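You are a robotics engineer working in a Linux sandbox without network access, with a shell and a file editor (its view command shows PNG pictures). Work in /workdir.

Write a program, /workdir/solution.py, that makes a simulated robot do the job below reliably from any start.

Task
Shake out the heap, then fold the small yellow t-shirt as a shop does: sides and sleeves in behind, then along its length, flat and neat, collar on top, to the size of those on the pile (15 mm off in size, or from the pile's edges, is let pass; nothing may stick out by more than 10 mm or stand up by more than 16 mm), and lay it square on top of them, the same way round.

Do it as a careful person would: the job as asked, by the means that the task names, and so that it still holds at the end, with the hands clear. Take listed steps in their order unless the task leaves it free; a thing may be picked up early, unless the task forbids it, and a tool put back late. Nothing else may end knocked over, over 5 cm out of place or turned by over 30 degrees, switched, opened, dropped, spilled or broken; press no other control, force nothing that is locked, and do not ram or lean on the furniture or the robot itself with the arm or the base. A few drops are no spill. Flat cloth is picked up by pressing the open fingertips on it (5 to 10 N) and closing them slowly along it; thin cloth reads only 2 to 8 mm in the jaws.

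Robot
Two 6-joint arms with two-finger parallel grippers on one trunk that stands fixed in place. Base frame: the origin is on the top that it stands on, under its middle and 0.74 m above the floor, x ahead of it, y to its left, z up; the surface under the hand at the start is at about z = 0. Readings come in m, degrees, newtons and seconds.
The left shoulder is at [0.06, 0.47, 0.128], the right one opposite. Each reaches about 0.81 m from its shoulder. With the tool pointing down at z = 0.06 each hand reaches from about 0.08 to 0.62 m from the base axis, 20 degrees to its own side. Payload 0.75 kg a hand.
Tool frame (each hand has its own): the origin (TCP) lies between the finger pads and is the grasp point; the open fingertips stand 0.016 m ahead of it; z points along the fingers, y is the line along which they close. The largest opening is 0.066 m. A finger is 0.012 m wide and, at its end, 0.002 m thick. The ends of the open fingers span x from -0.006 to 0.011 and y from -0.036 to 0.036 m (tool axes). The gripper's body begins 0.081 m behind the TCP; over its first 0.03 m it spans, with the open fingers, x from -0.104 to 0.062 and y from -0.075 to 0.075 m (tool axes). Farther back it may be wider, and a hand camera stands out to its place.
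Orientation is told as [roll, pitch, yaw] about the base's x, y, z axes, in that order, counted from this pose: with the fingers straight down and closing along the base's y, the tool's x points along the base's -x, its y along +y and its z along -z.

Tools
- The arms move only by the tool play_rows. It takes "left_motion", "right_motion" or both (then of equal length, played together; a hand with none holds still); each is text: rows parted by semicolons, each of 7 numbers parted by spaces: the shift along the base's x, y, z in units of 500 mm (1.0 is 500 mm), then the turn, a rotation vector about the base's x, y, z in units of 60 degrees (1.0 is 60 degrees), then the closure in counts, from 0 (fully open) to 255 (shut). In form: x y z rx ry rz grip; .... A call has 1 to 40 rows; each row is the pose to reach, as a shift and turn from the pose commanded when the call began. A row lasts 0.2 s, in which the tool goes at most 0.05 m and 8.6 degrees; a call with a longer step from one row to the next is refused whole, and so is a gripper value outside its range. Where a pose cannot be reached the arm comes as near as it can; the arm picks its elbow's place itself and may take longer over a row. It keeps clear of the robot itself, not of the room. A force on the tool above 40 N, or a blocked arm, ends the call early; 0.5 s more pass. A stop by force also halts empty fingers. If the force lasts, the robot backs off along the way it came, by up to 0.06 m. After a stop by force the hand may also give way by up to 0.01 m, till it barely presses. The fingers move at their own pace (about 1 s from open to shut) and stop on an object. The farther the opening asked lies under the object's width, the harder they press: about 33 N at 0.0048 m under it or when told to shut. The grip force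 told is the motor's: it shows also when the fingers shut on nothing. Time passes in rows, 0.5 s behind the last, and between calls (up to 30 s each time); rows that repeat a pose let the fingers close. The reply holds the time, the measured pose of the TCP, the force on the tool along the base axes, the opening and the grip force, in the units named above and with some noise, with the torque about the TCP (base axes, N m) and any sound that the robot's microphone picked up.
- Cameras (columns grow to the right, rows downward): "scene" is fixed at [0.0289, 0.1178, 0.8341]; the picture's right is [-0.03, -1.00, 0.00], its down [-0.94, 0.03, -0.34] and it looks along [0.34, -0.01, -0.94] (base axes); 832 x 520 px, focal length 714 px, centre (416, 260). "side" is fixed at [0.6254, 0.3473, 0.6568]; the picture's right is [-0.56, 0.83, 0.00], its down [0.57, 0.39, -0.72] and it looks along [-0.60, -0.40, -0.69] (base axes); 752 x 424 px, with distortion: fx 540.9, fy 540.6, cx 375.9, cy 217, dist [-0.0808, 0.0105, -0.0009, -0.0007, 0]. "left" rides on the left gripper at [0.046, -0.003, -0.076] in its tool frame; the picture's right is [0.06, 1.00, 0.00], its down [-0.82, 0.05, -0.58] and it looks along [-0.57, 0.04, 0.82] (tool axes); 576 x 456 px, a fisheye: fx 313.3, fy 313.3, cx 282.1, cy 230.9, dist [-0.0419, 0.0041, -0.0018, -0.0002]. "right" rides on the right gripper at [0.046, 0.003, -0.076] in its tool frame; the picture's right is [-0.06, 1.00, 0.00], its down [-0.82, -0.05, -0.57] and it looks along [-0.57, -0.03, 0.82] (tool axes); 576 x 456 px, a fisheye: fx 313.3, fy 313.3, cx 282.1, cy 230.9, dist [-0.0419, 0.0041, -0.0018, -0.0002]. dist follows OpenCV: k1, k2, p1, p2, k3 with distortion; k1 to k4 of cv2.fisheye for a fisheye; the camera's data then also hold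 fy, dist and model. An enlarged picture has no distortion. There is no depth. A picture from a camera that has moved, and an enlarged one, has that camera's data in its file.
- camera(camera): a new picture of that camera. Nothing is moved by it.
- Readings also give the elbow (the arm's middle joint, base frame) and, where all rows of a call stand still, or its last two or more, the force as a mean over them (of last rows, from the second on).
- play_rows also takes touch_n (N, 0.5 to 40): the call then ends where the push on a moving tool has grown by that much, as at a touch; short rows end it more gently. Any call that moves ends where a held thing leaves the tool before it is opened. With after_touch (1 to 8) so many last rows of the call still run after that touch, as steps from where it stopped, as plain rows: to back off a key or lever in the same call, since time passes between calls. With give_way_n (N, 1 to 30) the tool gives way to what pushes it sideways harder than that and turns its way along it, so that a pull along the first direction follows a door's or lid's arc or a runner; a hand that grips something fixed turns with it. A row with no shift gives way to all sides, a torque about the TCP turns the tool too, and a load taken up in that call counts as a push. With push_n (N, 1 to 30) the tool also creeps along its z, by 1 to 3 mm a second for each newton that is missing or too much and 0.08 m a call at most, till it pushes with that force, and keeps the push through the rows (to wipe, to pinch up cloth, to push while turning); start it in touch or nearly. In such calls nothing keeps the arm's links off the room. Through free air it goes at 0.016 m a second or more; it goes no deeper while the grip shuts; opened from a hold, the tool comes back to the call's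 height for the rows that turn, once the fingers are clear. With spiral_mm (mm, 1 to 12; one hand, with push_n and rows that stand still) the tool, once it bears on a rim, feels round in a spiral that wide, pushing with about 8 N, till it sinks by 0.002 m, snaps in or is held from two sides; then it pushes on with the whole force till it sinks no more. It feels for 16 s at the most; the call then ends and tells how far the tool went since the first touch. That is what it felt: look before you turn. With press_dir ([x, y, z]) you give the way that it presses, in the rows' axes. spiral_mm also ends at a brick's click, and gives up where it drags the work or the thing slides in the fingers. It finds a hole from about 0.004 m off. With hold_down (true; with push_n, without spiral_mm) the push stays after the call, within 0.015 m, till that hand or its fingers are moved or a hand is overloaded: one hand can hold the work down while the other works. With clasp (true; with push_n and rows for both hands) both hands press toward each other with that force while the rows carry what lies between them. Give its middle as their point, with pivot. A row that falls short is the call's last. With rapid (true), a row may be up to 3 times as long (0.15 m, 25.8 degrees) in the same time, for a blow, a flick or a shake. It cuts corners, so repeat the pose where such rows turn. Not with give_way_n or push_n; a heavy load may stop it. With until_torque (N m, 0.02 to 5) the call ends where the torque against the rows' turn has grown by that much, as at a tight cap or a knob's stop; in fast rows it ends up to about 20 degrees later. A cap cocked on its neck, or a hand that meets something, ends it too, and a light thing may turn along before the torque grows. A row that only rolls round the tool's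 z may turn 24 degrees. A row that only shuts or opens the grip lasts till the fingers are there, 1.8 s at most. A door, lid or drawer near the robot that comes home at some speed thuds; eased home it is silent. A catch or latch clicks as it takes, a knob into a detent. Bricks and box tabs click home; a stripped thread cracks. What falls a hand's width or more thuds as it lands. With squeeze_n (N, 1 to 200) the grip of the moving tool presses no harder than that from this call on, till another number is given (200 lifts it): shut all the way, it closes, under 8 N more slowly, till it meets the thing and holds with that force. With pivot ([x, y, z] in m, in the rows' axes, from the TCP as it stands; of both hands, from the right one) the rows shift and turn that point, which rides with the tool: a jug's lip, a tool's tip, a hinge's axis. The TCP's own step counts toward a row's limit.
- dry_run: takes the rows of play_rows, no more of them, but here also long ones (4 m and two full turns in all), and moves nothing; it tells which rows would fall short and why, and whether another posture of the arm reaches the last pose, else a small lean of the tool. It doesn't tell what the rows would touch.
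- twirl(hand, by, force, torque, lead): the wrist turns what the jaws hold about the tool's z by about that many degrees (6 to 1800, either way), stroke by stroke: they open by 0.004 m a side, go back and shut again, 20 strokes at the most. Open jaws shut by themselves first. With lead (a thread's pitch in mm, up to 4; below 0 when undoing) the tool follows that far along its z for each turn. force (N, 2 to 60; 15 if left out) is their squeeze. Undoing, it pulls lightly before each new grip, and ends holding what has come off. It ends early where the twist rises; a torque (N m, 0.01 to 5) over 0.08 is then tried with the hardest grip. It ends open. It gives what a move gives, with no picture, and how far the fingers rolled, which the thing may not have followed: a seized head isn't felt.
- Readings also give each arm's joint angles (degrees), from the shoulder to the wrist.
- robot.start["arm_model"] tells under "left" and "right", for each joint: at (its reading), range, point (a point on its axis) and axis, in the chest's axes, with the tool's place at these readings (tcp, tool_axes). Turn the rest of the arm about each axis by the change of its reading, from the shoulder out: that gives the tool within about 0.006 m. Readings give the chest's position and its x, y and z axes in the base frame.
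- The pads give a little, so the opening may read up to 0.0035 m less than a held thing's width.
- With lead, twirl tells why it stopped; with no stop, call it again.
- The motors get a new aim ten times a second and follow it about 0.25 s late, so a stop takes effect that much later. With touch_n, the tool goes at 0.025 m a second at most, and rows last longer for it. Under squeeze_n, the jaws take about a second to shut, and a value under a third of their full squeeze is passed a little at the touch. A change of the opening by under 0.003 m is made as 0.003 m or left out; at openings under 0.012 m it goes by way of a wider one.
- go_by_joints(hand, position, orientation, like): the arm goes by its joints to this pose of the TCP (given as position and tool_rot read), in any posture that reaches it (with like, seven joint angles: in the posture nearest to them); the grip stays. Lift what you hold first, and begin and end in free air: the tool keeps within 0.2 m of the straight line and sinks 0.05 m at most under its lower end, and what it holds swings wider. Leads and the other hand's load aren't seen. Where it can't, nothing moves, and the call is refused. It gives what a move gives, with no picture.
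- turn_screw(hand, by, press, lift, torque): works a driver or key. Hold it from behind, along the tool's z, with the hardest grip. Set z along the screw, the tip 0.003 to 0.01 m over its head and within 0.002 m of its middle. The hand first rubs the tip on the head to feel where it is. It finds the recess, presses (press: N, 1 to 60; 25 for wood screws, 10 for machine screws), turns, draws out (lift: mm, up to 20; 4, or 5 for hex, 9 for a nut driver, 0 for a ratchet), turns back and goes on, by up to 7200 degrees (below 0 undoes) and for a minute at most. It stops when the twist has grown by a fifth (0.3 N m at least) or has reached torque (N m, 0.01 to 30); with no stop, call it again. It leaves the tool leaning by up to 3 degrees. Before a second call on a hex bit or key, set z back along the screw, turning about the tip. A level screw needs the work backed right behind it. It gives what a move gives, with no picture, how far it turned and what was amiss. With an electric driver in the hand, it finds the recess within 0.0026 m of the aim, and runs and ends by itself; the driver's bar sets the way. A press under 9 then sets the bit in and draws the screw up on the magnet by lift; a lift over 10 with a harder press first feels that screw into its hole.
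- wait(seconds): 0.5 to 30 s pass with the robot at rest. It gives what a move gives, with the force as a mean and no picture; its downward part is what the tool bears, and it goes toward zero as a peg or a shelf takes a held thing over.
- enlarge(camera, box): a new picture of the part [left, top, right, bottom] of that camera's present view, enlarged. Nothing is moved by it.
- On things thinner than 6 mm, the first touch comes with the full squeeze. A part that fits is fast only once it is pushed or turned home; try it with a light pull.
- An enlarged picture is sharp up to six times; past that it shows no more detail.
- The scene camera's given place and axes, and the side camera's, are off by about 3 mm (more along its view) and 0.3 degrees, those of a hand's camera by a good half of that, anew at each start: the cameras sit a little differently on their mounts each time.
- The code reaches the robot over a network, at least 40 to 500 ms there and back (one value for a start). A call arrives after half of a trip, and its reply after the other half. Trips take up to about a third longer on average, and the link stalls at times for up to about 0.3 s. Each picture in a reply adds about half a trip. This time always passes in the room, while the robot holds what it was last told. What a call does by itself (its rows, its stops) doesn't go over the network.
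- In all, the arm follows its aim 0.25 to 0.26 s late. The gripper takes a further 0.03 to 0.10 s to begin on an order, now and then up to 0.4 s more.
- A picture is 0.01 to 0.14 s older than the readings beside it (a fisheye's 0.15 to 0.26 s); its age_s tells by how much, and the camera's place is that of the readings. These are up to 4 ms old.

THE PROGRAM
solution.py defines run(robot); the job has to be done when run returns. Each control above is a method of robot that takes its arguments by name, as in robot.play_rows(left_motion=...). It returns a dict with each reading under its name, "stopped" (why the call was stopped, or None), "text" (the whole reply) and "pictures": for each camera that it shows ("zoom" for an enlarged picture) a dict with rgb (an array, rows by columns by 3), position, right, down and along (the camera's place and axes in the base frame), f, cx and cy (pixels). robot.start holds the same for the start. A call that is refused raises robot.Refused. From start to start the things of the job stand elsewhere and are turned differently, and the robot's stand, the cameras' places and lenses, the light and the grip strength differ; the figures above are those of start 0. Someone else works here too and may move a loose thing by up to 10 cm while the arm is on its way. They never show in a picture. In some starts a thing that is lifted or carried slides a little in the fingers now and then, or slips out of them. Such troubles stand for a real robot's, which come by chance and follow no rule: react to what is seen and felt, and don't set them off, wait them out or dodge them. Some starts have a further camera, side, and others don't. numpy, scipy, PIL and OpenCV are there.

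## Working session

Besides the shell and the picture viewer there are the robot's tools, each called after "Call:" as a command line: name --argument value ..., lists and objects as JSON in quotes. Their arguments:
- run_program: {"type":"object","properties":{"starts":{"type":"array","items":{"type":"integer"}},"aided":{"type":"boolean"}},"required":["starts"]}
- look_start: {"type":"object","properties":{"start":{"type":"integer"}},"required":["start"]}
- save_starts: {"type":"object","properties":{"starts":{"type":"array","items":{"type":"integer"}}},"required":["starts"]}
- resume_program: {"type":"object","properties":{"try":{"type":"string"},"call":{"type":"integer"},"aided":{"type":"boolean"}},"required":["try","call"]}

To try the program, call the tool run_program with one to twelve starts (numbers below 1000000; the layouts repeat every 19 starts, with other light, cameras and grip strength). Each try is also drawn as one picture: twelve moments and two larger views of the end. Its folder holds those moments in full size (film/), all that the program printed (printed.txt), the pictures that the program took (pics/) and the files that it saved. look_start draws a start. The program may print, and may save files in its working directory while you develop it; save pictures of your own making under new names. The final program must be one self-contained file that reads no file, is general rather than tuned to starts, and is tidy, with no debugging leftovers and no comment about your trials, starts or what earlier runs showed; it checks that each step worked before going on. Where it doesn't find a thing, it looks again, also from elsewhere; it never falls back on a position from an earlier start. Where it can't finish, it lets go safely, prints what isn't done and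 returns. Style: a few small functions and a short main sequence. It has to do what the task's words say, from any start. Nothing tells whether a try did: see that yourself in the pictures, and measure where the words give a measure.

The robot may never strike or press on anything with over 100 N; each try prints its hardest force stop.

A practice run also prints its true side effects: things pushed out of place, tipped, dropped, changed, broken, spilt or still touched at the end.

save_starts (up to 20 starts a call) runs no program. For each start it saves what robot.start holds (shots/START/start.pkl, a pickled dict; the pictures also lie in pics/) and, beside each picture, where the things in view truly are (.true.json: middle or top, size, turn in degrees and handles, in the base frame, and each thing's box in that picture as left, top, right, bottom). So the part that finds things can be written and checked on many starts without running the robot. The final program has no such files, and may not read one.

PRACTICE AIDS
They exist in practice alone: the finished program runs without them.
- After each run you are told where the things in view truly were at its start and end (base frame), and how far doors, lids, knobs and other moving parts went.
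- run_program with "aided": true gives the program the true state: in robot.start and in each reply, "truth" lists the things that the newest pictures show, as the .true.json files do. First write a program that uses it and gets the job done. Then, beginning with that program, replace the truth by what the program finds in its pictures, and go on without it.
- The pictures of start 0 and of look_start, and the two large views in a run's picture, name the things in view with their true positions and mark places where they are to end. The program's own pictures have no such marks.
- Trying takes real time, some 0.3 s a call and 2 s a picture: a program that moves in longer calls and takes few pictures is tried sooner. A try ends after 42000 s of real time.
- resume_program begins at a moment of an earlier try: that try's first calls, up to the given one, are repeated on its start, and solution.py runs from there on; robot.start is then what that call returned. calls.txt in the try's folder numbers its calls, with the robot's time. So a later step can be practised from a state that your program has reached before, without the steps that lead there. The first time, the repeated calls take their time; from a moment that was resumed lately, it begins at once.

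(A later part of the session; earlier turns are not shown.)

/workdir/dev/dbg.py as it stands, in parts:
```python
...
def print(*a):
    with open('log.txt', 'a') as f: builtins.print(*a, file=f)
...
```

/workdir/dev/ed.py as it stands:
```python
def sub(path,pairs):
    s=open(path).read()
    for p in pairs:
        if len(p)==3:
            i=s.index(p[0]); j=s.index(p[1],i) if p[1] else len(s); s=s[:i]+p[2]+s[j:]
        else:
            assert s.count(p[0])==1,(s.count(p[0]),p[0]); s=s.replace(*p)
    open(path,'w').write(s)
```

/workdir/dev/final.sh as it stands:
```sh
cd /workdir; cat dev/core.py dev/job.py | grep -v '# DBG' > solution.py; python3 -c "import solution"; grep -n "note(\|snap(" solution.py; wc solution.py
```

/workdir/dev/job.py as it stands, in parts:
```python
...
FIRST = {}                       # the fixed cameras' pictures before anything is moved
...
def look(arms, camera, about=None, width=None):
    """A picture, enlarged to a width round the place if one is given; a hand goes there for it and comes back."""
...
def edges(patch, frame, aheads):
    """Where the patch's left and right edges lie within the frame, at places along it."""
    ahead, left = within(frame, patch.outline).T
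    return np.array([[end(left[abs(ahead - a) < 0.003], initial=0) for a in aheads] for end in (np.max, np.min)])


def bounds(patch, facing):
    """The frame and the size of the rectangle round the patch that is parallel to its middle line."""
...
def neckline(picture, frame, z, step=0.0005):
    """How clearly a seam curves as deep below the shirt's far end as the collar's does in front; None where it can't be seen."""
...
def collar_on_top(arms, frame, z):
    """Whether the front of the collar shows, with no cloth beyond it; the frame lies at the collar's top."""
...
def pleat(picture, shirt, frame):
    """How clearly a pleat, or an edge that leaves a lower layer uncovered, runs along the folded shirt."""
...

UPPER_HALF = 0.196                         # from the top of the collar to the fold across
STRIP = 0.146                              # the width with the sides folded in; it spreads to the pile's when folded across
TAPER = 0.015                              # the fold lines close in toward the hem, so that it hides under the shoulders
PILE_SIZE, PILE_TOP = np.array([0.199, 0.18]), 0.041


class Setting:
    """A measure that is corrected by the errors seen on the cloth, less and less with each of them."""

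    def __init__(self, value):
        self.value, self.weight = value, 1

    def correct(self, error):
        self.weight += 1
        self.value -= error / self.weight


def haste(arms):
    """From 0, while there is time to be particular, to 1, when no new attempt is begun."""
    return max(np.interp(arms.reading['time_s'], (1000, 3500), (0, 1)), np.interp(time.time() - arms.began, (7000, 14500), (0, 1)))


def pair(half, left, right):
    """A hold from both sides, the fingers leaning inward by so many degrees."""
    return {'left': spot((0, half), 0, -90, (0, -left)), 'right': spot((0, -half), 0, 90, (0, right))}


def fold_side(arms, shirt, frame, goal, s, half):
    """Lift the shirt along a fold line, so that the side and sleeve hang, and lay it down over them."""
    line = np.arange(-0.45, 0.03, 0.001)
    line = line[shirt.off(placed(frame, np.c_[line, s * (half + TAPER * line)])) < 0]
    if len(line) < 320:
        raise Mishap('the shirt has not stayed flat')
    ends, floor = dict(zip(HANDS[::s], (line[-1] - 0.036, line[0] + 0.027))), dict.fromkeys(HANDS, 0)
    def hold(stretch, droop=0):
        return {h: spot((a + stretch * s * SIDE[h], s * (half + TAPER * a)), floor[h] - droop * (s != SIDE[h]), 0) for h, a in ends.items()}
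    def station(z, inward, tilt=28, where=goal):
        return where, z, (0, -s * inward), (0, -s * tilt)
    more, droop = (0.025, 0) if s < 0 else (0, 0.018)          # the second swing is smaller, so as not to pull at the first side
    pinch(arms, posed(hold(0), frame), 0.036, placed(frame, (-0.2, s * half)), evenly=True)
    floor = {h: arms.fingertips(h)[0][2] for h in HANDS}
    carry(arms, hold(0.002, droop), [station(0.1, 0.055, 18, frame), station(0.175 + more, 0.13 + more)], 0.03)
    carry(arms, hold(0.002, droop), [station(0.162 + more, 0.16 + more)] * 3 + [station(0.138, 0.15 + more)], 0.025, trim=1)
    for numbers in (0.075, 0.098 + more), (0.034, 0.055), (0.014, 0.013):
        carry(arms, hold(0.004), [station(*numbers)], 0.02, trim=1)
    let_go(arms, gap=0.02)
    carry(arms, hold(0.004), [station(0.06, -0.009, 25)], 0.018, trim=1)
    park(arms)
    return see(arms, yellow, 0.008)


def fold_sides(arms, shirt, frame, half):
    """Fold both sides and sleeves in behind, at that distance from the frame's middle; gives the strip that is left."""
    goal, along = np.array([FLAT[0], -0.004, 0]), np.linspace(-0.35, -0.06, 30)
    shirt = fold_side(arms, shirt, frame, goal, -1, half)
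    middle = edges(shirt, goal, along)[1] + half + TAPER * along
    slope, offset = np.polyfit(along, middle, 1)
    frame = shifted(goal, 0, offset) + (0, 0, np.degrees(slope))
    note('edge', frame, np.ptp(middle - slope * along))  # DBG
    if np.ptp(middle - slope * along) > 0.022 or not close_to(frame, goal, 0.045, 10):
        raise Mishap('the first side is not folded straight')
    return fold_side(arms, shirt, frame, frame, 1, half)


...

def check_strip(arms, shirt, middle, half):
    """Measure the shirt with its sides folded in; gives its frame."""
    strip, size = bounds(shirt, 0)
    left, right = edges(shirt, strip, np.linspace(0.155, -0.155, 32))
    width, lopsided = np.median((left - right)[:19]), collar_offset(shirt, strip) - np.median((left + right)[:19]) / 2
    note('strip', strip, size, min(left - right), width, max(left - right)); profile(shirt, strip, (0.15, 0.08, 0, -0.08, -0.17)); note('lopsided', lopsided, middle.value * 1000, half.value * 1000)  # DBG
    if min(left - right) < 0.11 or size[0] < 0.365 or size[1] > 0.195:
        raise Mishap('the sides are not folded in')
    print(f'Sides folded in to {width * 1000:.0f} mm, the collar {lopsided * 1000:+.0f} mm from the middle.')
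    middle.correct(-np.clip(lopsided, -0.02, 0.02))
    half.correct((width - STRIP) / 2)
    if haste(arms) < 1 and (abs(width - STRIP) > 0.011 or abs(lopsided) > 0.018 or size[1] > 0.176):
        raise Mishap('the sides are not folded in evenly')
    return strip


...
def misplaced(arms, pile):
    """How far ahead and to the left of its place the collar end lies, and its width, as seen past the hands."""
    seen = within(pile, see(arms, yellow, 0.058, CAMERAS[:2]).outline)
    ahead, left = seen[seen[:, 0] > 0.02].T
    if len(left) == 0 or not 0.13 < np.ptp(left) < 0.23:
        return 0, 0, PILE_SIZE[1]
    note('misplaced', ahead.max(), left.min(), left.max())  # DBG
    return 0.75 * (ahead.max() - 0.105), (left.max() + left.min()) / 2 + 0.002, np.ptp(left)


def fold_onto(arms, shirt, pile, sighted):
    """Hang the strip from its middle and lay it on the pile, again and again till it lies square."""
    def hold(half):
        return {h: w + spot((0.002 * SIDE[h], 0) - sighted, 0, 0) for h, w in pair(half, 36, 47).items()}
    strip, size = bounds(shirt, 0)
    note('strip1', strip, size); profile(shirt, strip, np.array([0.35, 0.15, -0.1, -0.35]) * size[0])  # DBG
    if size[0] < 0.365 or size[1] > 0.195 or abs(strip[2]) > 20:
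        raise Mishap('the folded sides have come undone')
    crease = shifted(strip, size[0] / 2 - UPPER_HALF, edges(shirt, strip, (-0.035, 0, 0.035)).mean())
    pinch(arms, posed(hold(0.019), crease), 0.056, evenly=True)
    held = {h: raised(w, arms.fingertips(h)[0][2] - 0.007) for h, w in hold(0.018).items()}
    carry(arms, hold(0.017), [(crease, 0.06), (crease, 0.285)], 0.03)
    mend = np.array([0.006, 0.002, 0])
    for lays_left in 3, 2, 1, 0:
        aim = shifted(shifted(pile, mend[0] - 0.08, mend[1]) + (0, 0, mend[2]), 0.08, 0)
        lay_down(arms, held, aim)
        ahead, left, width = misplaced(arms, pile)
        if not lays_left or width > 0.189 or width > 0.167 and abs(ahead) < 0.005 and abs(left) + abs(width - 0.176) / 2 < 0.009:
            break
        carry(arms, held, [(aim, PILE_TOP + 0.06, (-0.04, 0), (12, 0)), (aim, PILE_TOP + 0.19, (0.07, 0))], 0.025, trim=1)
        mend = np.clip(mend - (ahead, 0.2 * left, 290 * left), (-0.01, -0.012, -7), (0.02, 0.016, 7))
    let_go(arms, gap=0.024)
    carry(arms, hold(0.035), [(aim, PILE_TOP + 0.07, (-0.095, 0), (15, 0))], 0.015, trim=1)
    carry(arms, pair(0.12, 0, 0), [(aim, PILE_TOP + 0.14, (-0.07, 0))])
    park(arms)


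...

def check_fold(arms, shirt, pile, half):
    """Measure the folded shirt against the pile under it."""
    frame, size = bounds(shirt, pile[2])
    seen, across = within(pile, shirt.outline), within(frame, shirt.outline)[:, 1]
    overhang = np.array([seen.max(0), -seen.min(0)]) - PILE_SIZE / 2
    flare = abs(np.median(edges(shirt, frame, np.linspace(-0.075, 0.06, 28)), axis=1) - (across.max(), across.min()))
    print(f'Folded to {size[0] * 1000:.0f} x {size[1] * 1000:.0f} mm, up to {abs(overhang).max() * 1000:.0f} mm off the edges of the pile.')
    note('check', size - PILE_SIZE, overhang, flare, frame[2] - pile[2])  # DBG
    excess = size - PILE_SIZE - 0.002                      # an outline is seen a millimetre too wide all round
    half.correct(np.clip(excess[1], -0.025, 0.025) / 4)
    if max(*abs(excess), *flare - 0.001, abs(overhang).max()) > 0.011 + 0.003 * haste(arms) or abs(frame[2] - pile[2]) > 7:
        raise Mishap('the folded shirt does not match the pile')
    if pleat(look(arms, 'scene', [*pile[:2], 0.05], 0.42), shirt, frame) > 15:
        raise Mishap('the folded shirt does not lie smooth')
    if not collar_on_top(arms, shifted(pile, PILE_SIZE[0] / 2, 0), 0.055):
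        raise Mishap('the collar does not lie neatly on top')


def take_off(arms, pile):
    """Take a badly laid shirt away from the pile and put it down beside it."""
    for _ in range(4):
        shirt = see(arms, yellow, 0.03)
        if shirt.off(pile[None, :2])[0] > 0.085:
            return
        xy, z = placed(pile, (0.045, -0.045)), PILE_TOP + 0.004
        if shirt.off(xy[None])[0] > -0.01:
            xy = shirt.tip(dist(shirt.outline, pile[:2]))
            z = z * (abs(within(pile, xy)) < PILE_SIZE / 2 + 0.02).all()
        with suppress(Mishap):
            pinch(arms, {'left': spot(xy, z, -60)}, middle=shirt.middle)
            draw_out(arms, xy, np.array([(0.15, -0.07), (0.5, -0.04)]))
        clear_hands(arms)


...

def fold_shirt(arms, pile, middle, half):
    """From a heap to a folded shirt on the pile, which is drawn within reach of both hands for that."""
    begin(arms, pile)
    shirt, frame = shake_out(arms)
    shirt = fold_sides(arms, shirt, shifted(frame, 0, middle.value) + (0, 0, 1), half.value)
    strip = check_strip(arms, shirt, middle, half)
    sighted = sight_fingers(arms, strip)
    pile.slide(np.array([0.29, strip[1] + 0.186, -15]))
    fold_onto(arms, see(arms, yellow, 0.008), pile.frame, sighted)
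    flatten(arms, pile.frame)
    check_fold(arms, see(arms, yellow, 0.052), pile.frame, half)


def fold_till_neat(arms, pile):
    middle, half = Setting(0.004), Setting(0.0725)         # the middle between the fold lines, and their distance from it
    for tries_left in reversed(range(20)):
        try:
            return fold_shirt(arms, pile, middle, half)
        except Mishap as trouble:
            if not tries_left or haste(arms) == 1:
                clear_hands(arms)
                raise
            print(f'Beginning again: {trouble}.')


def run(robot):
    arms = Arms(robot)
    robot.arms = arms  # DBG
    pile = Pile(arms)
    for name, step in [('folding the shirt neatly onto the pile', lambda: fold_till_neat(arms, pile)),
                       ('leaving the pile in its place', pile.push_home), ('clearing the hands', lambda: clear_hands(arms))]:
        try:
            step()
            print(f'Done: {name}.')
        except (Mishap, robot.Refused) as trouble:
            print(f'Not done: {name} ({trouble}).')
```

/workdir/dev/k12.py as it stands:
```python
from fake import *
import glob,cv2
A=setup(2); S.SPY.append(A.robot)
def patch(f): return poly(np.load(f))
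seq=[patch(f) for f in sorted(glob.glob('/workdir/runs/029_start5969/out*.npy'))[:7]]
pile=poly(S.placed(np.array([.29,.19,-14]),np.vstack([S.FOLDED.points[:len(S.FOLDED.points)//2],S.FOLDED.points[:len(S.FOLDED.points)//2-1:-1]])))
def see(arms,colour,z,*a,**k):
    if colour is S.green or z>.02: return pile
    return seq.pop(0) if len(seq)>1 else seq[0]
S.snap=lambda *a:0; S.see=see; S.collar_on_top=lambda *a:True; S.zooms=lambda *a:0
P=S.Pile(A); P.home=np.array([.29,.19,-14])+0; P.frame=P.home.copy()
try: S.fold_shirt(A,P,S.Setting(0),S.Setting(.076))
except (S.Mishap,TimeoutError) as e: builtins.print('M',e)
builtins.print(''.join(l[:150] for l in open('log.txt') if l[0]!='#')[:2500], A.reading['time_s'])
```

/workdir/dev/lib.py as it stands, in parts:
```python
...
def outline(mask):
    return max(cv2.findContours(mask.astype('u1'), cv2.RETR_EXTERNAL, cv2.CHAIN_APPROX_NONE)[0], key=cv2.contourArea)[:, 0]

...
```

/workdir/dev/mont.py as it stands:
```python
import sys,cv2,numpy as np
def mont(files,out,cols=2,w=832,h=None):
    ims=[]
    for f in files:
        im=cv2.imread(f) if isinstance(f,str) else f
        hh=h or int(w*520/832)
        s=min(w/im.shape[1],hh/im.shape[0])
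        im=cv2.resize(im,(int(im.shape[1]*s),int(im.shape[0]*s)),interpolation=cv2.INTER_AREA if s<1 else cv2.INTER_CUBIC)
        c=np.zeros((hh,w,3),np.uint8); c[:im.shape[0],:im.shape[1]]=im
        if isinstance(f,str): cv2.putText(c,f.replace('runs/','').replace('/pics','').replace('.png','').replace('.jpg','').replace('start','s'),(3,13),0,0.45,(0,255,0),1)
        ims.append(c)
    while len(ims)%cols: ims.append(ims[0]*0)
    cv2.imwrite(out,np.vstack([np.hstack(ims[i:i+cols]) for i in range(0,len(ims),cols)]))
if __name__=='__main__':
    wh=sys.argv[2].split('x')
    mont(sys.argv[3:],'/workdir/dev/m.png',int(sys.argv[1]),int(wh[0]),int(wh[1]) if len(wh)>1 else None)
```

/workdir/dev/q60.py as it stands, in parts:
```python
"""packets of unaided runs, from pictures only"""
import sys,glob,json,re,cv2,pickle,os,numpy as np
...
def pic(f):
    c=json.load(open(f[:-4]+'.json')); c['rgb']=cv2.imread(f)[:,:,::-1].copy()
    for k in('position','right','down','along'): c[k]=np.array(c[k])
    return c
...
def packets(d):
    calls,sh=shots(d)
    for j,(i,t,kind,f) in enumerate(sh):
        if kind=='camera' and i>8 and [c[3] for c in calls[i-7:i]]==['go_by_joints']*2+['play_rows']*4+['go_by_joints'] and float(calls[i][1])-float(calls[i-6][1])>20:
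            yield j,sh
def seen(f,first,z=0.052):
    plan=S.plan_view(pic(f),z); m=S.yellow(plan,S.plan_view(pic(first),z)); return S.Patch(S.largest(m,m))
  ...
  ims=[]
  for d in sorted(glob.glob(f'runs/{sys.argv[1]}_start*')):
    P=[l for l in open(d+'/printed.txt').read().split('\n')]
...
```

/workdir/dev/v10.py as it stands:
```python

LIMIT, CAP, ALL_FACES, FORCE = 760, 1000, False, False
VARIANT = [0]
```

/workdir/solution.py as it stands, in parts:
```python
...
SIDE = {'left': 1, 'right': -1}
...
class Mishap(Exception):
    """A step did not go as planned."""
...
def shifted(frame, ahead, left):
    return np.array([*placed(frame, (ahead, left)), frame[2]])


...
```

```bash
cd /workdir; cp dev/job.py dev/job_037.py; cat > /tmp/e.py <<'E'
import sys; sys.path.insert(0,'dev')
from ed import sub
sub('dev/job.py',[
("UPPER_HALF = 0.196","def pair(",'''STRIP = 0.146                              # the width with the sides folded in; it spreads to the pile's when folded across
TAPER = 0.026                              # each side closes in toward the hem, so that the hem hides under the shoulders
LENGTH = 0.206                             # of the upper half, to cover the hem
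PILE_SIZE, PILE_TOP = np.array([0.199, 0.18]), 0.041


class Setting:
    """A measure that is corrected by the errors seen on the cloth, less and less with each of them."""

    def __init__(self, value, weight=1):
        self.value, self.weight = value, weight

    def correct(self, error):
        self.weight += 1
        self.value -= error / self.weight


class Aims:
    """Where the hands are sent to fold the shirt and to lay it down."""

    def __init__(self):
        self.middle = Setting(0.005)       # the middle between the side folds, left of the collar
        self.half = Setting(0.0705)        # their distance from it at the chest
        self.taper = Setting(TAPER, 2)
        self.upper = Setting(0.194)        # from the top of the collar to the fold across
        self.ahead = Setting(0.005)        # beyond the shirt's place on the pile

    def side_fold(self, along):
        return self.half.value + self.taper.value * (along + 0.13)


def haste(arms):
    """From 0, while there is time to be particular, to 1, when there is none for another attempt."""
    worked = arms.reading['time_s']
    clock_after_next = (time.time() - arms.began) * (1 + 800 / (worked + 100))
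    return max(np.interp(worked, (1000, 3500), (0, 1)), np.interp(clock_after_next, (17000, 36000), (0, 1)))


'''),
("def fold_side(arms, shirt, frame, goal, s, half):","def fold_side(arms, shirt, frame, goal, s, aims):"),
("s * (half + TAPER * line)","s * aims.side_fold(line)"),
("s * (half + TAPER * a))","s * aims.side_fold(a))"),
("(-0.2, s * half)","(-0.2, s * aims.side_fold(-0.2))"),
("def fold_sides(arms, shirt, frame, half):","def fold_sides(arms, shirt, frame, aims):"),
("fold_side(arms, shirt, frame, goal, -1, half)","fold_side(arms, shirt, shifted(frame, 0, aims.middle.value) + (0, 0, 1), goal, -1, aims)"),
("+ half + TAPER * along","+ aims.side_fold(along)"),
("frame, frame, 1, half)","frame, frame, 1, aims)"),
("def check_strip(arms, shirt, middle, half):","def check_strip(arms, shirt, aims):"),
("""    strip, size = bounds(shirt, 0)
    left, right = edges(shirt, strip, np.linspace(0.155, -0.155, 32))""","""    (strip, size), along = bounds(shirt, 0), np.linspace(0.155, -0.155, 32)
    left, right = edges(shirt, strip, along)"""),
("middle.value * 1000, half.value * 1000","aims.middle.value * 1000, aims.half.value * 1000"),
("""    middle.correct(-np.clip(lopsided, -0.02, 0.02))
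    half.correct((width - STRIP) / 2)
""","""    aims.middle.correct(-np.clip(lopsided, -0.02, 0.02))
    aims.half.correct((width - STRIP) / 2)
    aims.taper.correct(np.clip(np.polyfit(along, (left - right) / 2, 1)[0] - TAPER, -0.03, 0.03))
"""),
("min(left - right) < 0.11 or","min(left - right) < 0.105 or"),
("0.75 * (ahead.max() - 0.105), (left.max() + left.min()) / 2 + 0.002","0.75 * (ahead.max() - 0.104), (left.max() + left.min()) / 2 + 0.003"),
("def fold_onto(arms, shirt, pile, sighted):","def fold_onto(arms, shirt, pile, sighted, aims):"),
("(0.002 * SIDE[h], 0) - sighted","(0.001 * SIDE[h], 0) - sighted"),
("size[0] / 2 - UPPER_HALF","size[0] / 2 - aims.upper.value"),
("mend = np.array([0.006, 0.002, 0])","mend = np.array([aims.ahead.value, 0.002, 0])"),
("""    for lays_left in 3, 2, 1, 0:
        aim =""","""    for lay in range(4):
        aim ="""),
("""        if not lays_left or width > 0.189""","""        if lay == 0:
            aims.ahead.correct(np.clip(ahead, -0.01, 0.01))
        if lay == 3 or width > 0.189"""),
("def check_fold(arms, shirt, pile, half):","def check_fold(arms, shirt, pile, aims):"),
("    half.correct(np.clip(excess","def take_off",'''    aims.half.correct(np.clip(excess[1], -0.025, 0.025) / 4)
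    if not collar_on_top(arms, shifted(frame, size[0] / 2, 0), 0.055):
        raise Mishap('the collar does not lie neatly on top')
    aims.upper.correct(np.clip(size[0] - LENGTH, -0.007, 0.007))
    if max(*abs(excess), *flare - 0.001, abs(overhang).max()) > 0.011 + 0.003 * haste(arms) or abs(frame[2] - pile[2]) > 7:
        raise Mishap('the folded shirt does not match the pile')
    if pleat(look(arms, 'scene', [*pile[:2], 0.05], 0.42), shirt, frame) > 15 + 12 * haste(arms):
        raise Mishap('the folded shirt does not lie smooth')


'''),
("def fold_shirt(arms, pile, middle, half):","def fold_shirt(arms, pile, aims):"),
("""    shirt = fold_sides(arms, shirt, shifted(frame, 0, middle.value) + (0, 0, 1), half.value)
    strip = check_strip(arms, shirt, middle, half)""","""    strip = check_strip(arms, fold_sides(arms, shirt, frame, aims), aims)"""),
("pile.frame, sighted)","pile.frame, sighted, aims)"),
("0.052), pile.frame, half)","0.052), pile.frame, aims)"),
("    middle, half = Setting(0.004)","    for tries_left in reversed","    aims = Aims()\n"),
("return fold_shirt(arms, pile, middle, half)","return fold_shirt(arms, pile, aims)"),
("""def run(robot):
""","""def run(robot):
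    FIRST.clear()
"""),
])
E
python3 /tmp/e.py; sh dev/final.sh; grep -n "half\b" solution.py | sed -n 1,60p | cut -c1-150
cat > dev/q66.py <<'E'
"""check_strip / check_fold on saved pictures"""
from q60 import *
import time
class A: reading={'time_s':400}; began=time.time(); holds=lambda s,c:True; robot=type('R',(),{'start':{'pictures':{'scene':0}}})
sl=[]
for d in sorted(glob.glob(f'runs/{sys.argv[1]}_start*')):
    aims=S.Aims()
    for j,sh in packets(d):
        first=sh[0][3]; k=j-1
        while 'scene' not in sh[k][3] or np.ptp(seen(sh[k][3],first).outline[:,0])<0.3: k-=1
        strip=seen(sh[k][3],first,0.008); sf,_=S.bounds(strip,0); al=np.linspace(.155,-.155,32); e=S.edges(strip,sf,al); sl.append(np.polyfit(al,(e[0]-e[1])/2,1)[0])
        zs=[x[3] for x in sh[j:j+5] if x[2]=='enlarge'] or [sh[j][3]]
        S.look=lambda arms,c,about,w: pic(zs[-1] if w<.4 else zs[0])
        p=seen(sh[j][3],first); fr,size=S.bounds(p,-15)
        S.print=lambda *a:0
        try: S.check_strip(A(),strip,aims); S.check_fold(A(),p,fr,aims); v='ok'
        except S.Mishap as m: v=m
        print(d[-5:],round(sl[-1],3),len(zs),zs[-1][-9:],str(S.neckline(pic(zs[-1]),shifted(fr,size[0]/2,0),.055))[:4],{k:round(float(x.value)*1000,1) for k,x in vars(aims).items()},v)
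print(np.mean(sl),np.std(sl))
E
python3 dev/q66.py 037
```

```text
  961  5922 46974 solution.py
362:    """A symmetric outline, given by the named parts of its left half, in order from far to near."""
364:    def __init__(self, **half):
365:        half = {name: dotted(corners, 0.005 if name == 'collar' else 0.012) for name, corners in half.items()}
366:        self.parts = {name: np.vstack([points, points * [1, -1]]) for name, points in half.items()}
367:        line = np.vstack(list(half.values()))
410:        half = size * min(0.5, width / 2 * picture['f'] / dist(about, picture['position']) / size[0])
411:        uv = np.clip(project(picture, about), half, size - half)
412:        picture = arms.robot.enlarge(camera=camera, box=[int(v) for v in (*(uv - half), *(uv + half))])['pictures']['zoom']
623:LENGTH = 0.206                             # of the upper half, to cover the hem
643:        self.half = Setting(0.0705)        # their distance from it at the chest
649:        return self.half.value + self.taper.value * (along + 0.13)
659:def pair(half, left, right):
661:    return {'left': spot((0, half), 0, -90, (0, -left)), 'right': spot((0, -half), 0, 90, (0, right))}
716:    aims.half.correct((width - STRIP) / 2)
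742:    """Draw the hanging halves back over the pile's far edge, so that they land together, the hem half underneath."""
761:    def hold(half):
762:        return {h: w + spot((0.001 * SIDE[h], 0) - sighted, 0, 0) for h, w in pair(half, 36, 47).items()}
803:    aims.half.correct(np.clip(excess[1], -0.025, 0.025) / 4)
876:        h, arms, now, half = 'left', self.arms, self.frame, 0.085 if way else 0.094
879:        arc = [behind((1 - t) ** 2 * now + 2 * t * (1 - t) * bend + t * t * goal, half) for t in np.linspace(0, 1, 5)]
880:        start, off = behind(now, half + 0.035), raised(behind(goal, half + 0.035), 0.025)
10070 0.03 1 _zoom.png 8.54 {'middle': 11.4, 'half': 68.1, 'taper': 24.8, 'upper': 194.7, 'ahead': 5.0} the folded shirt does not lie smooth
10070 0.04 1 scene.png 5.44 {'middle': 9.6, 'half': 67.0, 'taper': 21.3, 'upper': 192.4, 'ahead': 5.0} the folded shirt does not match the pile
10070 0.03 1 _zoom.png 7.91 {'middle': 7.0, 'half': 67.3, 'taper': 20.5, 'upper': 192.8, 'ahead': 5.0} the folded shirt does not lie smooth
10070 0.037 1 scene.png 7.25 {'middle': 7.5, 'half': 66.4, 'taper': 18.6, 'upper': 193.5, 'ahead': 5.0} the folded shirt does not match the pile
10071 -0.006 1 scene.png 7.13 {'middle': 9.7, 'half': 71.9, 'taper': 36.0, 'upper': 193.3, 'ahead': 5.0} the folded shirt does not match the pile
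10071 0.016 1 scene.png 7.53 {'middle': 9.5, 'half': 70.8, 'taper': 38.6, 'upper': 190.9, 'ahead': 5.0} the folded shirt does not match the pile
10071 0.014 1 _zoom.png 10.5 {'middle': 11.8, 'half': 70.2, 'taper': 41.0, 'upper': 189.6, 'ahead': 5.0} the folded shirt does not match the pile
10071 0.012 1 scene.png 8.35 {'middle': 12.5, 'half': 69.4, 'taper': 43.3, 'upper': 189.5, 'ahead': 5.0} the folded shirt does not match the pile
10071 -0.001 1 _zoom.png 9.38 {'middle': 13.6, 'half': 69.1, 'taper': 47.1, 'upper': 188.3, 'ahead': 5.0} the folded shirt does not match the pile
10072 0.031 2 _zoom.png 8.82 {'middle': 12.8, 'half': 67.4, 'taper': 24.2, 'upper': 191.9, 'ahead': 5.0} ok
10073 -0.018 1 scene.png 9.33 {'middle': 5.4, 'half': 71.8, 'taper': 36.0, 'upper': 194.9, 'ahead': 5.0} the folded shirt does not match the pile
10073 0.002 2 _zoom.png 10.0 {'middle': 8.9, 'half': 72.5, 'taper': 41.9, 'upper': 194.8, 'ahead': 5.0} ok
10074 0.024 2 _zoom.png 10.9 {'middle': 3.4, 'half': 70.2, 'taper': 26.8, 'upper': 192.7, 'ahead': 5.0} ok
10075 0.012 1 scene.png 6.76 {'middle': 10.6, 'half': 70.9, 'taper': 30.5, 'upper': 190.5, 'ahead': 5.0} the folded shirt does not match the pile
10075 0.004 1 scene.png 3.84 {'middle': 10.5, 'half': 69.7, 'taper': 35.9, 'upper': 188.2, 'ahead': 5.0} the folded shirt does not match the pile
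10075 0.04 1 scene.png 7.62 {'middle': 12.7, 'half': 69.5, 'taper': 33.2, 'upper': 186.4, 'ahead': 5.0} the folded shirt does not match the pile
10076 0.053 2 _zoom.png 9.34 {'middle': 0.7, 'half': 69.9, 'taper': 17.0, 'upper': 194.5, 'ahead': 5.0} ok
10077 0.001 1 _zoom.png 7.05 {'middle': 12.6, 'half': 69.6, 'taper': 34.3, 'upper': 192.8, 'ahead': 5.0} the folded shirt does not lie smooth
10077 0.018 1 scene.png 6.63 {'middle': 13.3, 'half': 68.5, 'taper': 36.4, 'upper': 192.5, 'ahead': 5.0} the folded shirt does not match the pile
10077 0.047 2 _zoom.png 8.57 {'middle': 15.5, 'half': 68.3, 'taper': 32.2, 'upper': 192.6, 'ahead': 5.0} ok
10078 0.023 1 scene.png 1.03 {'middle': 2.6, 'half': 68.7, 'taper': 27.0, 'upper': 194.0, 'ahead': 5.0} the collar does not lie neatly on top
10078 0.006 1 scene.png 4.98 {'middle': -2.7, 'half': 67.0, 'taper': 32.1, 'upper': 192.7, 'ahead': 5.0} the folded shirt does not match the pile
10078 -0.01 1 scene.png 10.4 {'middle': -4.1, 'half': 68.0, 'taper': 38.1, 'upper': 192.7, 'ahead': 5.0} the sides are not folded in evenly
10079 -0.005 2 _zoom.png 11.9 {'middle': 1.4, 'half': 72.1, 'taper': 36.0, 'upper': 192.9, 'ahead': 5.0} ok
10080 0.009 1 scene.png 7.01 {'middle': 14.0, 'half': 71.0, 'taper': 31.6, 'upper': 193.8, 'ahead': 5.0} ok
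10080 0.014 2 _zoom.png 3.87 {'middle': 15.6, 'half': 71.5, 'taper': 34.6, 'upper': 193.4, 'ahead': 5.0} ok
10081 0.014 2 _zoom.png 8.85 {'middle': 6.9, 'half': 70.4, 'taper': 29.9, 'upper': 191.6, 'ahead': 5.0} ok
0.016216342122763395 0.01764942502983373
```

```bash
cd /workdir; sed -i 's/S.fold_shirt(A,P,S.Setting(0),S.Setting(.076))/S.fold_shirt(A,P,S.Aims())/' dev/k12.py; cat dev/core.py dev/job.py dev/dbg.py dev/v10.py > solution.py; sed -n '90,200p' dev/dbg.py | grep -n "half\|middle" | cut -c1-200; cd dev; timeout 500 python3 k12.py 2>&1 | tail -32 | cut -c1-160; cat k8.py | head -30; cat k10.py | head -30; cd ..; sh dev/final.sh
```

```text
14:def check_fold(arms, packet, pile, half):
19:    try: _check_fold(arms, packet, pile, half)
   fit [0.375,-0.081,-127.787] [1.0,0.944,0.533,0.5,0.292] [0.665,0.165,24.875] [0.464,0.75] 0.081
   fit [0.646,0.044,-0.644] [0.0,0.167,0.2,1.0,1.0] [0.647,0.045,-0.413] [1.0,1.0] 0.091
   fit [0.515,0.029,-1.263] [1.0,0.944,0.133,1.0,1.0] [0.514,0.036,-0.021] [1.0,1.0] 0.113
   settle right 13.998 13.998 [6.903,-6.903] [-0.0,-0.0] [0.006,-0.003]
   settle left 13.999 13.999 [6.983,-6.982] [-0.0,-0.0] [0.003,0.003]
   edge [0.515,-0.012,-1.599] 0.004
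   settle left 14.003 14.026 [6.628,-7.319] [0.001,0.034] [0.002,0.003]
   settle right 13.999 13.999 [6.983,-6.983] [-0.0,-0.0] [0.004,0.0]
   strip [0.322,-0.008,3.221] [0.389,0.165] 0.139 0.152 0.163
   profile [[0.08,-0.082],[0.079,-0.075],[0.075,-0.078],[0.073,-0.073],[0.067,-0.071]]
   lopsided -0.002 5.0 70.5
Sides folded in to 152 mm, the collar -2 mm from the middle.
   settle left 13.999 13.999 [6.225,-6.225] [-0.0,-0.0] [0.001,0.0]
   settle right 13.999 13.999 [6.225,-6.225] [0.0,0.0] [0.005,-0.0]
   sighted left [-0.002,0.013] 0.591
   sighted right [0.022,-0.018] 0.829
   pile scene [0.291,0.191,-13.51] [1.0,1.0,1.0] 0.03
   pile scene [0.291,0.191,-13.51] [1.0,1.0,1.0] 0.03
   strip1 [0.322,-0.008,3.221] [0.389,0.165]
   profile [[0.081,-0.082],[0.074,-0.077],[0.076,-0.076],[0.071,-0.07]]
   settle left 14.002 14.002 [6.532,-6.531] [-0.0,-0.0] [-0.006,-0.001]
   settle right 13.999 13.999 [6.225,-6.225] [0.0,0.0] [0.0,0.0]
   misplaced 0.094 -0.086 0.085
   misplaced 0.094 -0.086 0.085
   misplaced 0.094 -0.086 0.085
   misplaced 0.094 -0.086 0.085
   packet [0.289,0.191,-13.994] [0.193,0.171] [-0.099,-0.086] [0.094,0.085] [0.291,0.191,-13.51]
   profile [[0.084,-0.086],[0.083,-0.084],[0.082,-0.081]]
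Folded to 193 x 171 mm, up to 5 mm off the edges of the pile.
   check [-0.006,-0.009] [[-0.005,-0.005],[-0.001,-0.004]] [0.002,0.003] -0.513
   CHECK FAILED the folded shirt does not match the pile
 246.59999999999994
from fake import *
import json,glob
A=setup(2); S.SPY.append(A.robot)
builtins.print(A.robot.start['arm_model']['left']['range'],A.robot.start['arm_model']['left']['at'])
pa=A.play; W=[]
def play(rows,**k):
    for w,_ in rows['left']:
        p,r=A.pose_at('left',w); wr=p+r.apply([0,0,.2]); W.append([*wr[:2],A.azimuth('left',wr),abs(r.apply([0,1,0])[2])*(w[2]<.02)])
    pa(rows,**k)
A.play=play
for i in range(19):
    f=glob.glob(f'/workdir/shots/{i}/pics/*scene.true.json')
    T=json.load(open(f[0])); T=T if isinstance(T,list) else T.get('things',T)
    t=[x for x in T if 'folded green' in x['name']][0]; home=np.array([*t['centre'][:2],t['yaw']+90]); seq=[]; W.clear()
    def fp(p,c): seq.append(np.round(p.frame,2).tolist())
    S.Pile.find=fp; A.jump('left',S.PARK['left'])
    P=S.Pile(A); P.home=home; P.frame=np.array([.295,.195,-14]); P.push_home(); w=np.array(W)
    builtins.print(i,np.round(home,2),seq,np.round(w.min(0)[:3],2),round(w[:,3].max(),2))
print(''.join(l for l in open('log.txt') if '!!' in l), A.reading['time_s'])
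from fake import *
for i in range(8):
    S.FIRST.clear(); A=setup(i); S.SPY.append(A.robot); P=S.Pile(A); S.begin(A,P)
    try: P.find(S.green); builtins.print(i,P.frame,P.away()); G=A,P
    except S.Mishap as e: builtins.print(i,e)
A,P=G
try: P.slide(np.array([.29,.18,-15]))
except S.Mishap as e: builtins.print(e,P.frame,P.away())
P.frame=np.array([.29,.18,-15]); S.begin(A,P); builtins.print(P.frame)
  961  5922 46974 solution.py
```

```bash
cd /workdir; sed -n 686,722p solution.py; sed -n 756,812p solution.py; sed -n 912,961p solution.py; cp solution.py dev/solution_038.py
```

```text
def fold_sides(arms, shirt, frame, aims):
    """Fold both sides and sleeves in behind, at that distance from the frame's middle; gives the strip that is left."""
    goal, along = np.array([FLAT[0], -0.004, 0]), np.linspace(-0.35, -0.06, 30)
    shirt = fold_side(arms, shirt, shifted(frame, 0, aims.middle.value) + (0, 0, 1), goal, -1, aims)
    middle = edges(shirt, goal, along)[1] + aims.side_fold(along)
    slope, offset = np.polyfit(along, middle, 1)
    frame = shifted(goal, 0, offset) + (0, 0, np.degrees(slope))
    if np.ptp(middle - slope * along) > 0.022 or not close_to(frame, goal, 0.045, 10):
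        raise Mishap('the first side is not folded straight')
    return fold_side(arms, shirt, frame, frame, 1, aims)


def collar_offset(shirt, strip):
    """How far to the left of the strip's middle the collar lies."""
    shifts, collar = np.mgrid[0.17:0.22:0.001, -0.05:0.05:0.002].reshape(2, -1).T, SHIRT.parts['collar']
    points = placed(strip, collar[abs(collar[:, 1]) < 0.056] * (1, 0.9) + shifts[:, None])
    return shifts[np.argmin(np.minimum(abs(shirt.off(points)), 0.008).mean(1)), 1] - 0.003


def check_strip(arms, shirt, aims):
    """Measure the shirt with its sides folded in; gives its frame."""
    (strip, size), along = bounds(shirt, 0), np.linspace(0.155, -0.155, 32)
    left, right = edges(shirt, strip, along)
    width, lopsided = np.median((left - right)[:19]), collar_offset(shirt, strip) - np.median((left + right)[:19]) / 2
    if min(left - right) < 0.105 or size[0] < 0.365 or size[1] > 0.195:
        raise Mishap('the sides are not folded in')
    print(f'Sides folded in to {width * 1000:.0f} mm, the collar {lopsided * 1000:+.0f} mm from the middle.')
    aims.middle.correct(-np.clip(lopsided, -0.02, 0.02))
    aims.half.correct((width - STRIP) / 2)
    aims.taper.correct(np.clip(np.polyfit(along, (left - right) / 2, 1)[0] - TAPER, -0.03, 0.03))
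    if haste(arms) < 1 and (abs(width - STRIP) > 0.011 or abs(lopsided) > 0.018 or size[1] > 0.176):
        raise Mishap('the sides are not folded in evenly')
    return strip


    return 0.75 * (ahead.max() - 0.104), (left.max() + left.min()) / 2 + 0.003, np.ptp(left)


def fold_onto(arms, shirt, pile, sighted, aims):
    """Hang the strip from its middle and lay it on the pile, again and again till it lies square."""
    def hold(half):
        return {h: w + spot((0.001 * SIDE[h], 0) - sighted, 0, 0) for h, w in pair(half, 36, 47).items()}
    strip, size = bounds(shirt, 0)
    if size[0] < 0.365 or size[1] > 0.195 or abs(strip[2]) > 20:
        raise Mishap('the folded sides have come undone')
    crease = shifted(strip, size[0] / 2 - aims.upper.value, edges(shirt, strip, (-0.035, 0, 0.035)).mean())
    pinch(arms, posed(hold(0.019), crease), 0.056, evenly=True)
    held = {h: raised(w, arms.fingertips(h)[0][2] - 0.007) for h, w in hold(0.018).items()}
    carry(arms, hold(0.017), [(crease, 0.06), (crease, 0.285)], 0.03)
    mend = np.array([aims.ahead.value, 0.002, 0])
    for lay in range(4):
        aim = shifted(shifted(pile, mend[0] - 0.08, mend[1]) + (0, 0, mend[2]), 0.08, 0)
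        lay_down(arms, held, aim)
        ahead, left, width = misplaced(arms, pile)
        if lay == 0:
            aims.ahead.correct(np.clip(ahead, -0.01, 0.01))
        if lay == 3 or width > 0.189 or width > 0.167 and abs(ahead) < 0.005 and abs(left) + abs(width - 0.176) / 2 < 0.009:
            break
        carry(arms, held, [(aim, PILE_TOP + 0.06, (-0.04, 0), (12, 0)), (aim, PILE_TOP + 0.19, (0.07, 0))], 0.025, trim=1)
        mend = np.clip(mend - (ahead, 0.2 * left, 290 * left), (-0.01, -0.012, -7), (0.02, 0.016, 7))
    let_go(arms, gap=0.024)
    carry(arms, hold(0.035), [(aim, PILE_TOP + 0.07, (-0.095, 0), (15, 0))], 0.015, trim=1)
    carry(arms, pair(0.12, 0, 0), [(aim, PILE_TOP + 0.14, (-0.07, 0))])
    park(arms)


def flatten(arms, pile):
    """Pat the folded shirt down with the open fingertips."""
    places = placed(pile, [(a, b) for a in (-0.053, 0.038) for b in (0, -0.03, 0.03, 0.059, -0.059)] + [(0.015, 0)])
    pats = [spot(xy, PILE_TOP + up, pile[2] - 90) for xy in places for up in (0.063, 0.026, 0.008, 0.008, 0.063)]
    arms.move({'left': [raised(pats[0], 0.16)] + pats}, 0.048, 0.048)
    park(arms, ['left'])


def check_fold(arms, shirt, pile, aims):
    """Measure the folded shirt against the pile under it."""
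    frame, size = bounds(shirt, pile[2])
    seen, across = within(pile, shirt.outline), within(frame, shirt.outline)[:, 1]
    overhang = np.array([seen.max(0), -seen.min(0)]) - PILE_SIZE / 2
    flare = abs(np.median(edges(shirt, frame, np.linspace(-0.075, 0.06, 28)), axis=1) - (across.max(), across.min()))
    print(f'Folded to {size[0] * 1000:.0f} x {size[1] * 1000:.0f} mm, up to {abs(overhang).max() * 1000:.0f} mm off the edges of the pile.')
    excess = size - PILE_SIZE - 0.002                      # an outline is seen a millimetre too wide all round
    aims.half.correct(np.clip(excess[1], -0.025, 0.025) / 4)
    if not collar_on_top(arms, shifted(frame, size[0] / 2, 0), 0.055):
        raise Mishap('the collar does not lie neatly on top')
    aims.upper.correct(np.clip(size[0] - LENGTH, -0.007, 0.007))
    if max(*abs(excess), *flare - 0.001, abs(overhang).max()) > 0.011 + 0.003 * haste(arms) or abs(frame[2] - pile[2]) > 7:
        raise Mishap('the folded shirt does not match the pile')
    if pleat(look(arms, 'scene', [*pile[:2], 0.05], 0.42), shirt, frame) > 15 + 12 * haste(arms):
        raise Mishap('the folded shirt does not lie smooth')



def begin(arms, pile):
    """Bring the hands out of the cameras' way, and clear the folding place of an earlier attempt."""
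    if FIRST:
        clear_hands(arms)
    else:
        for h in HANDS:
            arms.jump(h, PARK[h])
        FIRST.update({camera: look(arms, camera) for camera in usable(arms, CAMERAS[:2])})
    if pile.away():
        take_off(arms, pile.frame)
        pile.slide(pile.home)
        park(arms, ['left'])


def fold_shirt(arms, pile, aims):
    """From a heap to a folded shirt on the pile, which is drawn within reach of both hands for that."""
    begin(arms, pile)
    shirt, frame = shake_out(arms)
    strip = check_strip(arms, fold_sides(arms, shirt, frame, aims), aims)
    sighted = sight_fingers(arms, strip)
    pile.slide(np.array([0.29, strip[1] + 0.186, -15]))
    fold_onto(arms, see(arms, yellow, 0.008), pile.frame, sighted, aims)
    flatten(arms, pile.frame)
    check_fold(arms, see(arms, yellow, 0.052), pile.frame, aims)


def fold_till_neat(arms, pile):
    aims = Aims()
    for tries_left in reversed(range(20)):
        try:
            return fold_shirt(arms, pile, aims)
        except Mishap as trouble:
            if not tries_left or haste(arms) == 1:
                clear_hands(arms)
                raise
            print(f'Beginning again: {trouble}.')


def run(robot):
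    FIRST.clear()
    arms = Arms(robot)
    pile = Pile(arms)
    for name, step in [('folding the shirt neatly onto the pile', lambda: fold_till_neat(arms, pile)),
                       ('leaving the pile in its place', pile.push_home), ('clearing the hands', lambda: clear_hands(arms))]:
        try:
            step()
            print(f'Done: {name}.')
        except (Mishap, robot.Refused) as trouble:
            print(f'Not done: {name} ({trouble}).')
```

```bash
cd /workdir; sed -i "s/Fold both sides and sleeves in behind, at that distance from the frame's middle; gives/Fold both sides and sleeves in behind; gives/" dev/job.py; sh dev/final.sh; cp solution.py dev/solution_038.py; python3 - <<'E'
import ast,builtins
src=open('/workdir/solution.py').read(); t=ast.parse(src)
defined=set(dir(builtins))
for n in ast.walk(t):
    if isinstance(n,(ast.FunctionDef,ast.ClassDef)): defined.add(n.name)
    elif isinstance(n,ast.arg): defined.add(n.arg)
    elif isinstance(n,ast.Name) and isinstance(n.ctx,ast.Store): defined.add(n.id)
    elif isinstance(n,ast.alias): defined.add(n.asname or n.name)
    elif isinstance(n,ast.ExceptHandler) and n.name: defined.add(n.name)
used={n.id for n in ast.walk(t) if isinstance(n,ast.Name) and isinstance(n.ctx,ast.Load)}
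print('undefined',used-defined)
import symtable
def walk(s,top):
    for x in s.get_symbols():
        if s.get_type()!='module' and x.is_global() and x.get_name() not in top and not hasattr(builtins,x.get_name()): print('unbound',s.get_name(),x.get_name())
    for c in s.get_children(): walk(c,top)
m=symtable.symtable(src,'s','exec'); walk(m,{x.get_name() for x in m.get_symbols() if x.is_assigned() or x.is_imported() or x.is_namespace()})
print('unused',[x.get_name() for x in m.get_symbols() if x.get_name() not in used])
E
```

```text
  961  5915 46932 solution.py
undefined set()
unused ['run']
```

Call:
run_program --starts '[20052,20053,20054,20055,20056,20057,20058,20059,20060,20061,20062,20063]'

```text
start 20052: the simulator could not run this start; take another

start 20053: the simulator could not run this start; take another

start 20054: the simulator could not run this start; take another

start 20055: the simulator could not run this start; take another

start 20056: the simulator could not run this start; take another

start 20057: the simulator could not run this start; take another

start 20058: the simulator could not run this start; take another

start 20059: the simulator could not run this start; take another

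start 20060: the simulator could not run this start; take another

start 20061: the simulator could not run this start; take another

start 20062: the simulator could not run this start; take another

start 20063: the simulator could not run this start; take another
```

```bash
cd /workdir; ls -la runs | tail -16; for d in runs/038*; do echo $d; ls $d | head; ls $d/pics 2>/dev/null | wc -l; cat $d/printed.txt 2>/dev/null; done 2>/dev/null | head -60; df -h /workdir /tmp | cat; uptime; free -g
```

```text
drwxr-xr-x   4 agent agent  4096 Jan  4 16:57 036_start5969
drwxr-xr-x   4 agent agent  4096 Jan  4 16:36 036_start6237
drwxr-xr-x   4 agent agent  4096 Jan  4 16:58 036_start6506
drwxr-xr-x   4 agent agent  4096 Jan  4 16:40 036_start6640
drwxr-xr-x   4 agent agent  4096 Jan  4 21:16 037_start10070
drwxr-xr-x   4 agent agent  4096 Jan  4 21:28 037_start10071
drwxr-xr-x   4 agent agent  4096 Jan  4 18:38 037_start10072
drwxr-xr-x   4 agent agent  4096 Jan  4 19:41 037_start10073
drwxr-xr-x   4 agent agent  4096 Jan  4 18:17 037_start10074
drwxr-xr-x   4 agent agent  4096 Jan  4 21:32 037_start10075
drwxr-xr-x   4 agent agent  4096 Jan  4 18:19 037_start10076
drwxr-xr-x   4 agent agent  4096 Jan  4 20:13 037_start10077
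drwxr-xr-x   4 agent agent  4096 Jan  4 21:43 037_start10078
drwxr-xr-x   4 agent agent  4096 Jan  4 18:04 037_start10079
drwxr-xr-x   4 agent agent  4096 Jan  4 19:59 037_start10080
drwxr-xr-x   4 agent agent  4096 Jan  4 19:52 037_start10081
runs/038*
0
Filesystem      Size  Used Avail Use% Mounted on
/dev/vda        252G  7.8G   74G  10% /
/dev/vda        252G  7.8G   74G  10% /
 22:01:06 up 1 day,  1:33,  0 users,  load average: 0.08, 0.04, 0.01
               total        used        free      shared  buff/cache   available
Mem:               3           0           3           0           0           3
Swap:              0           0           0
```

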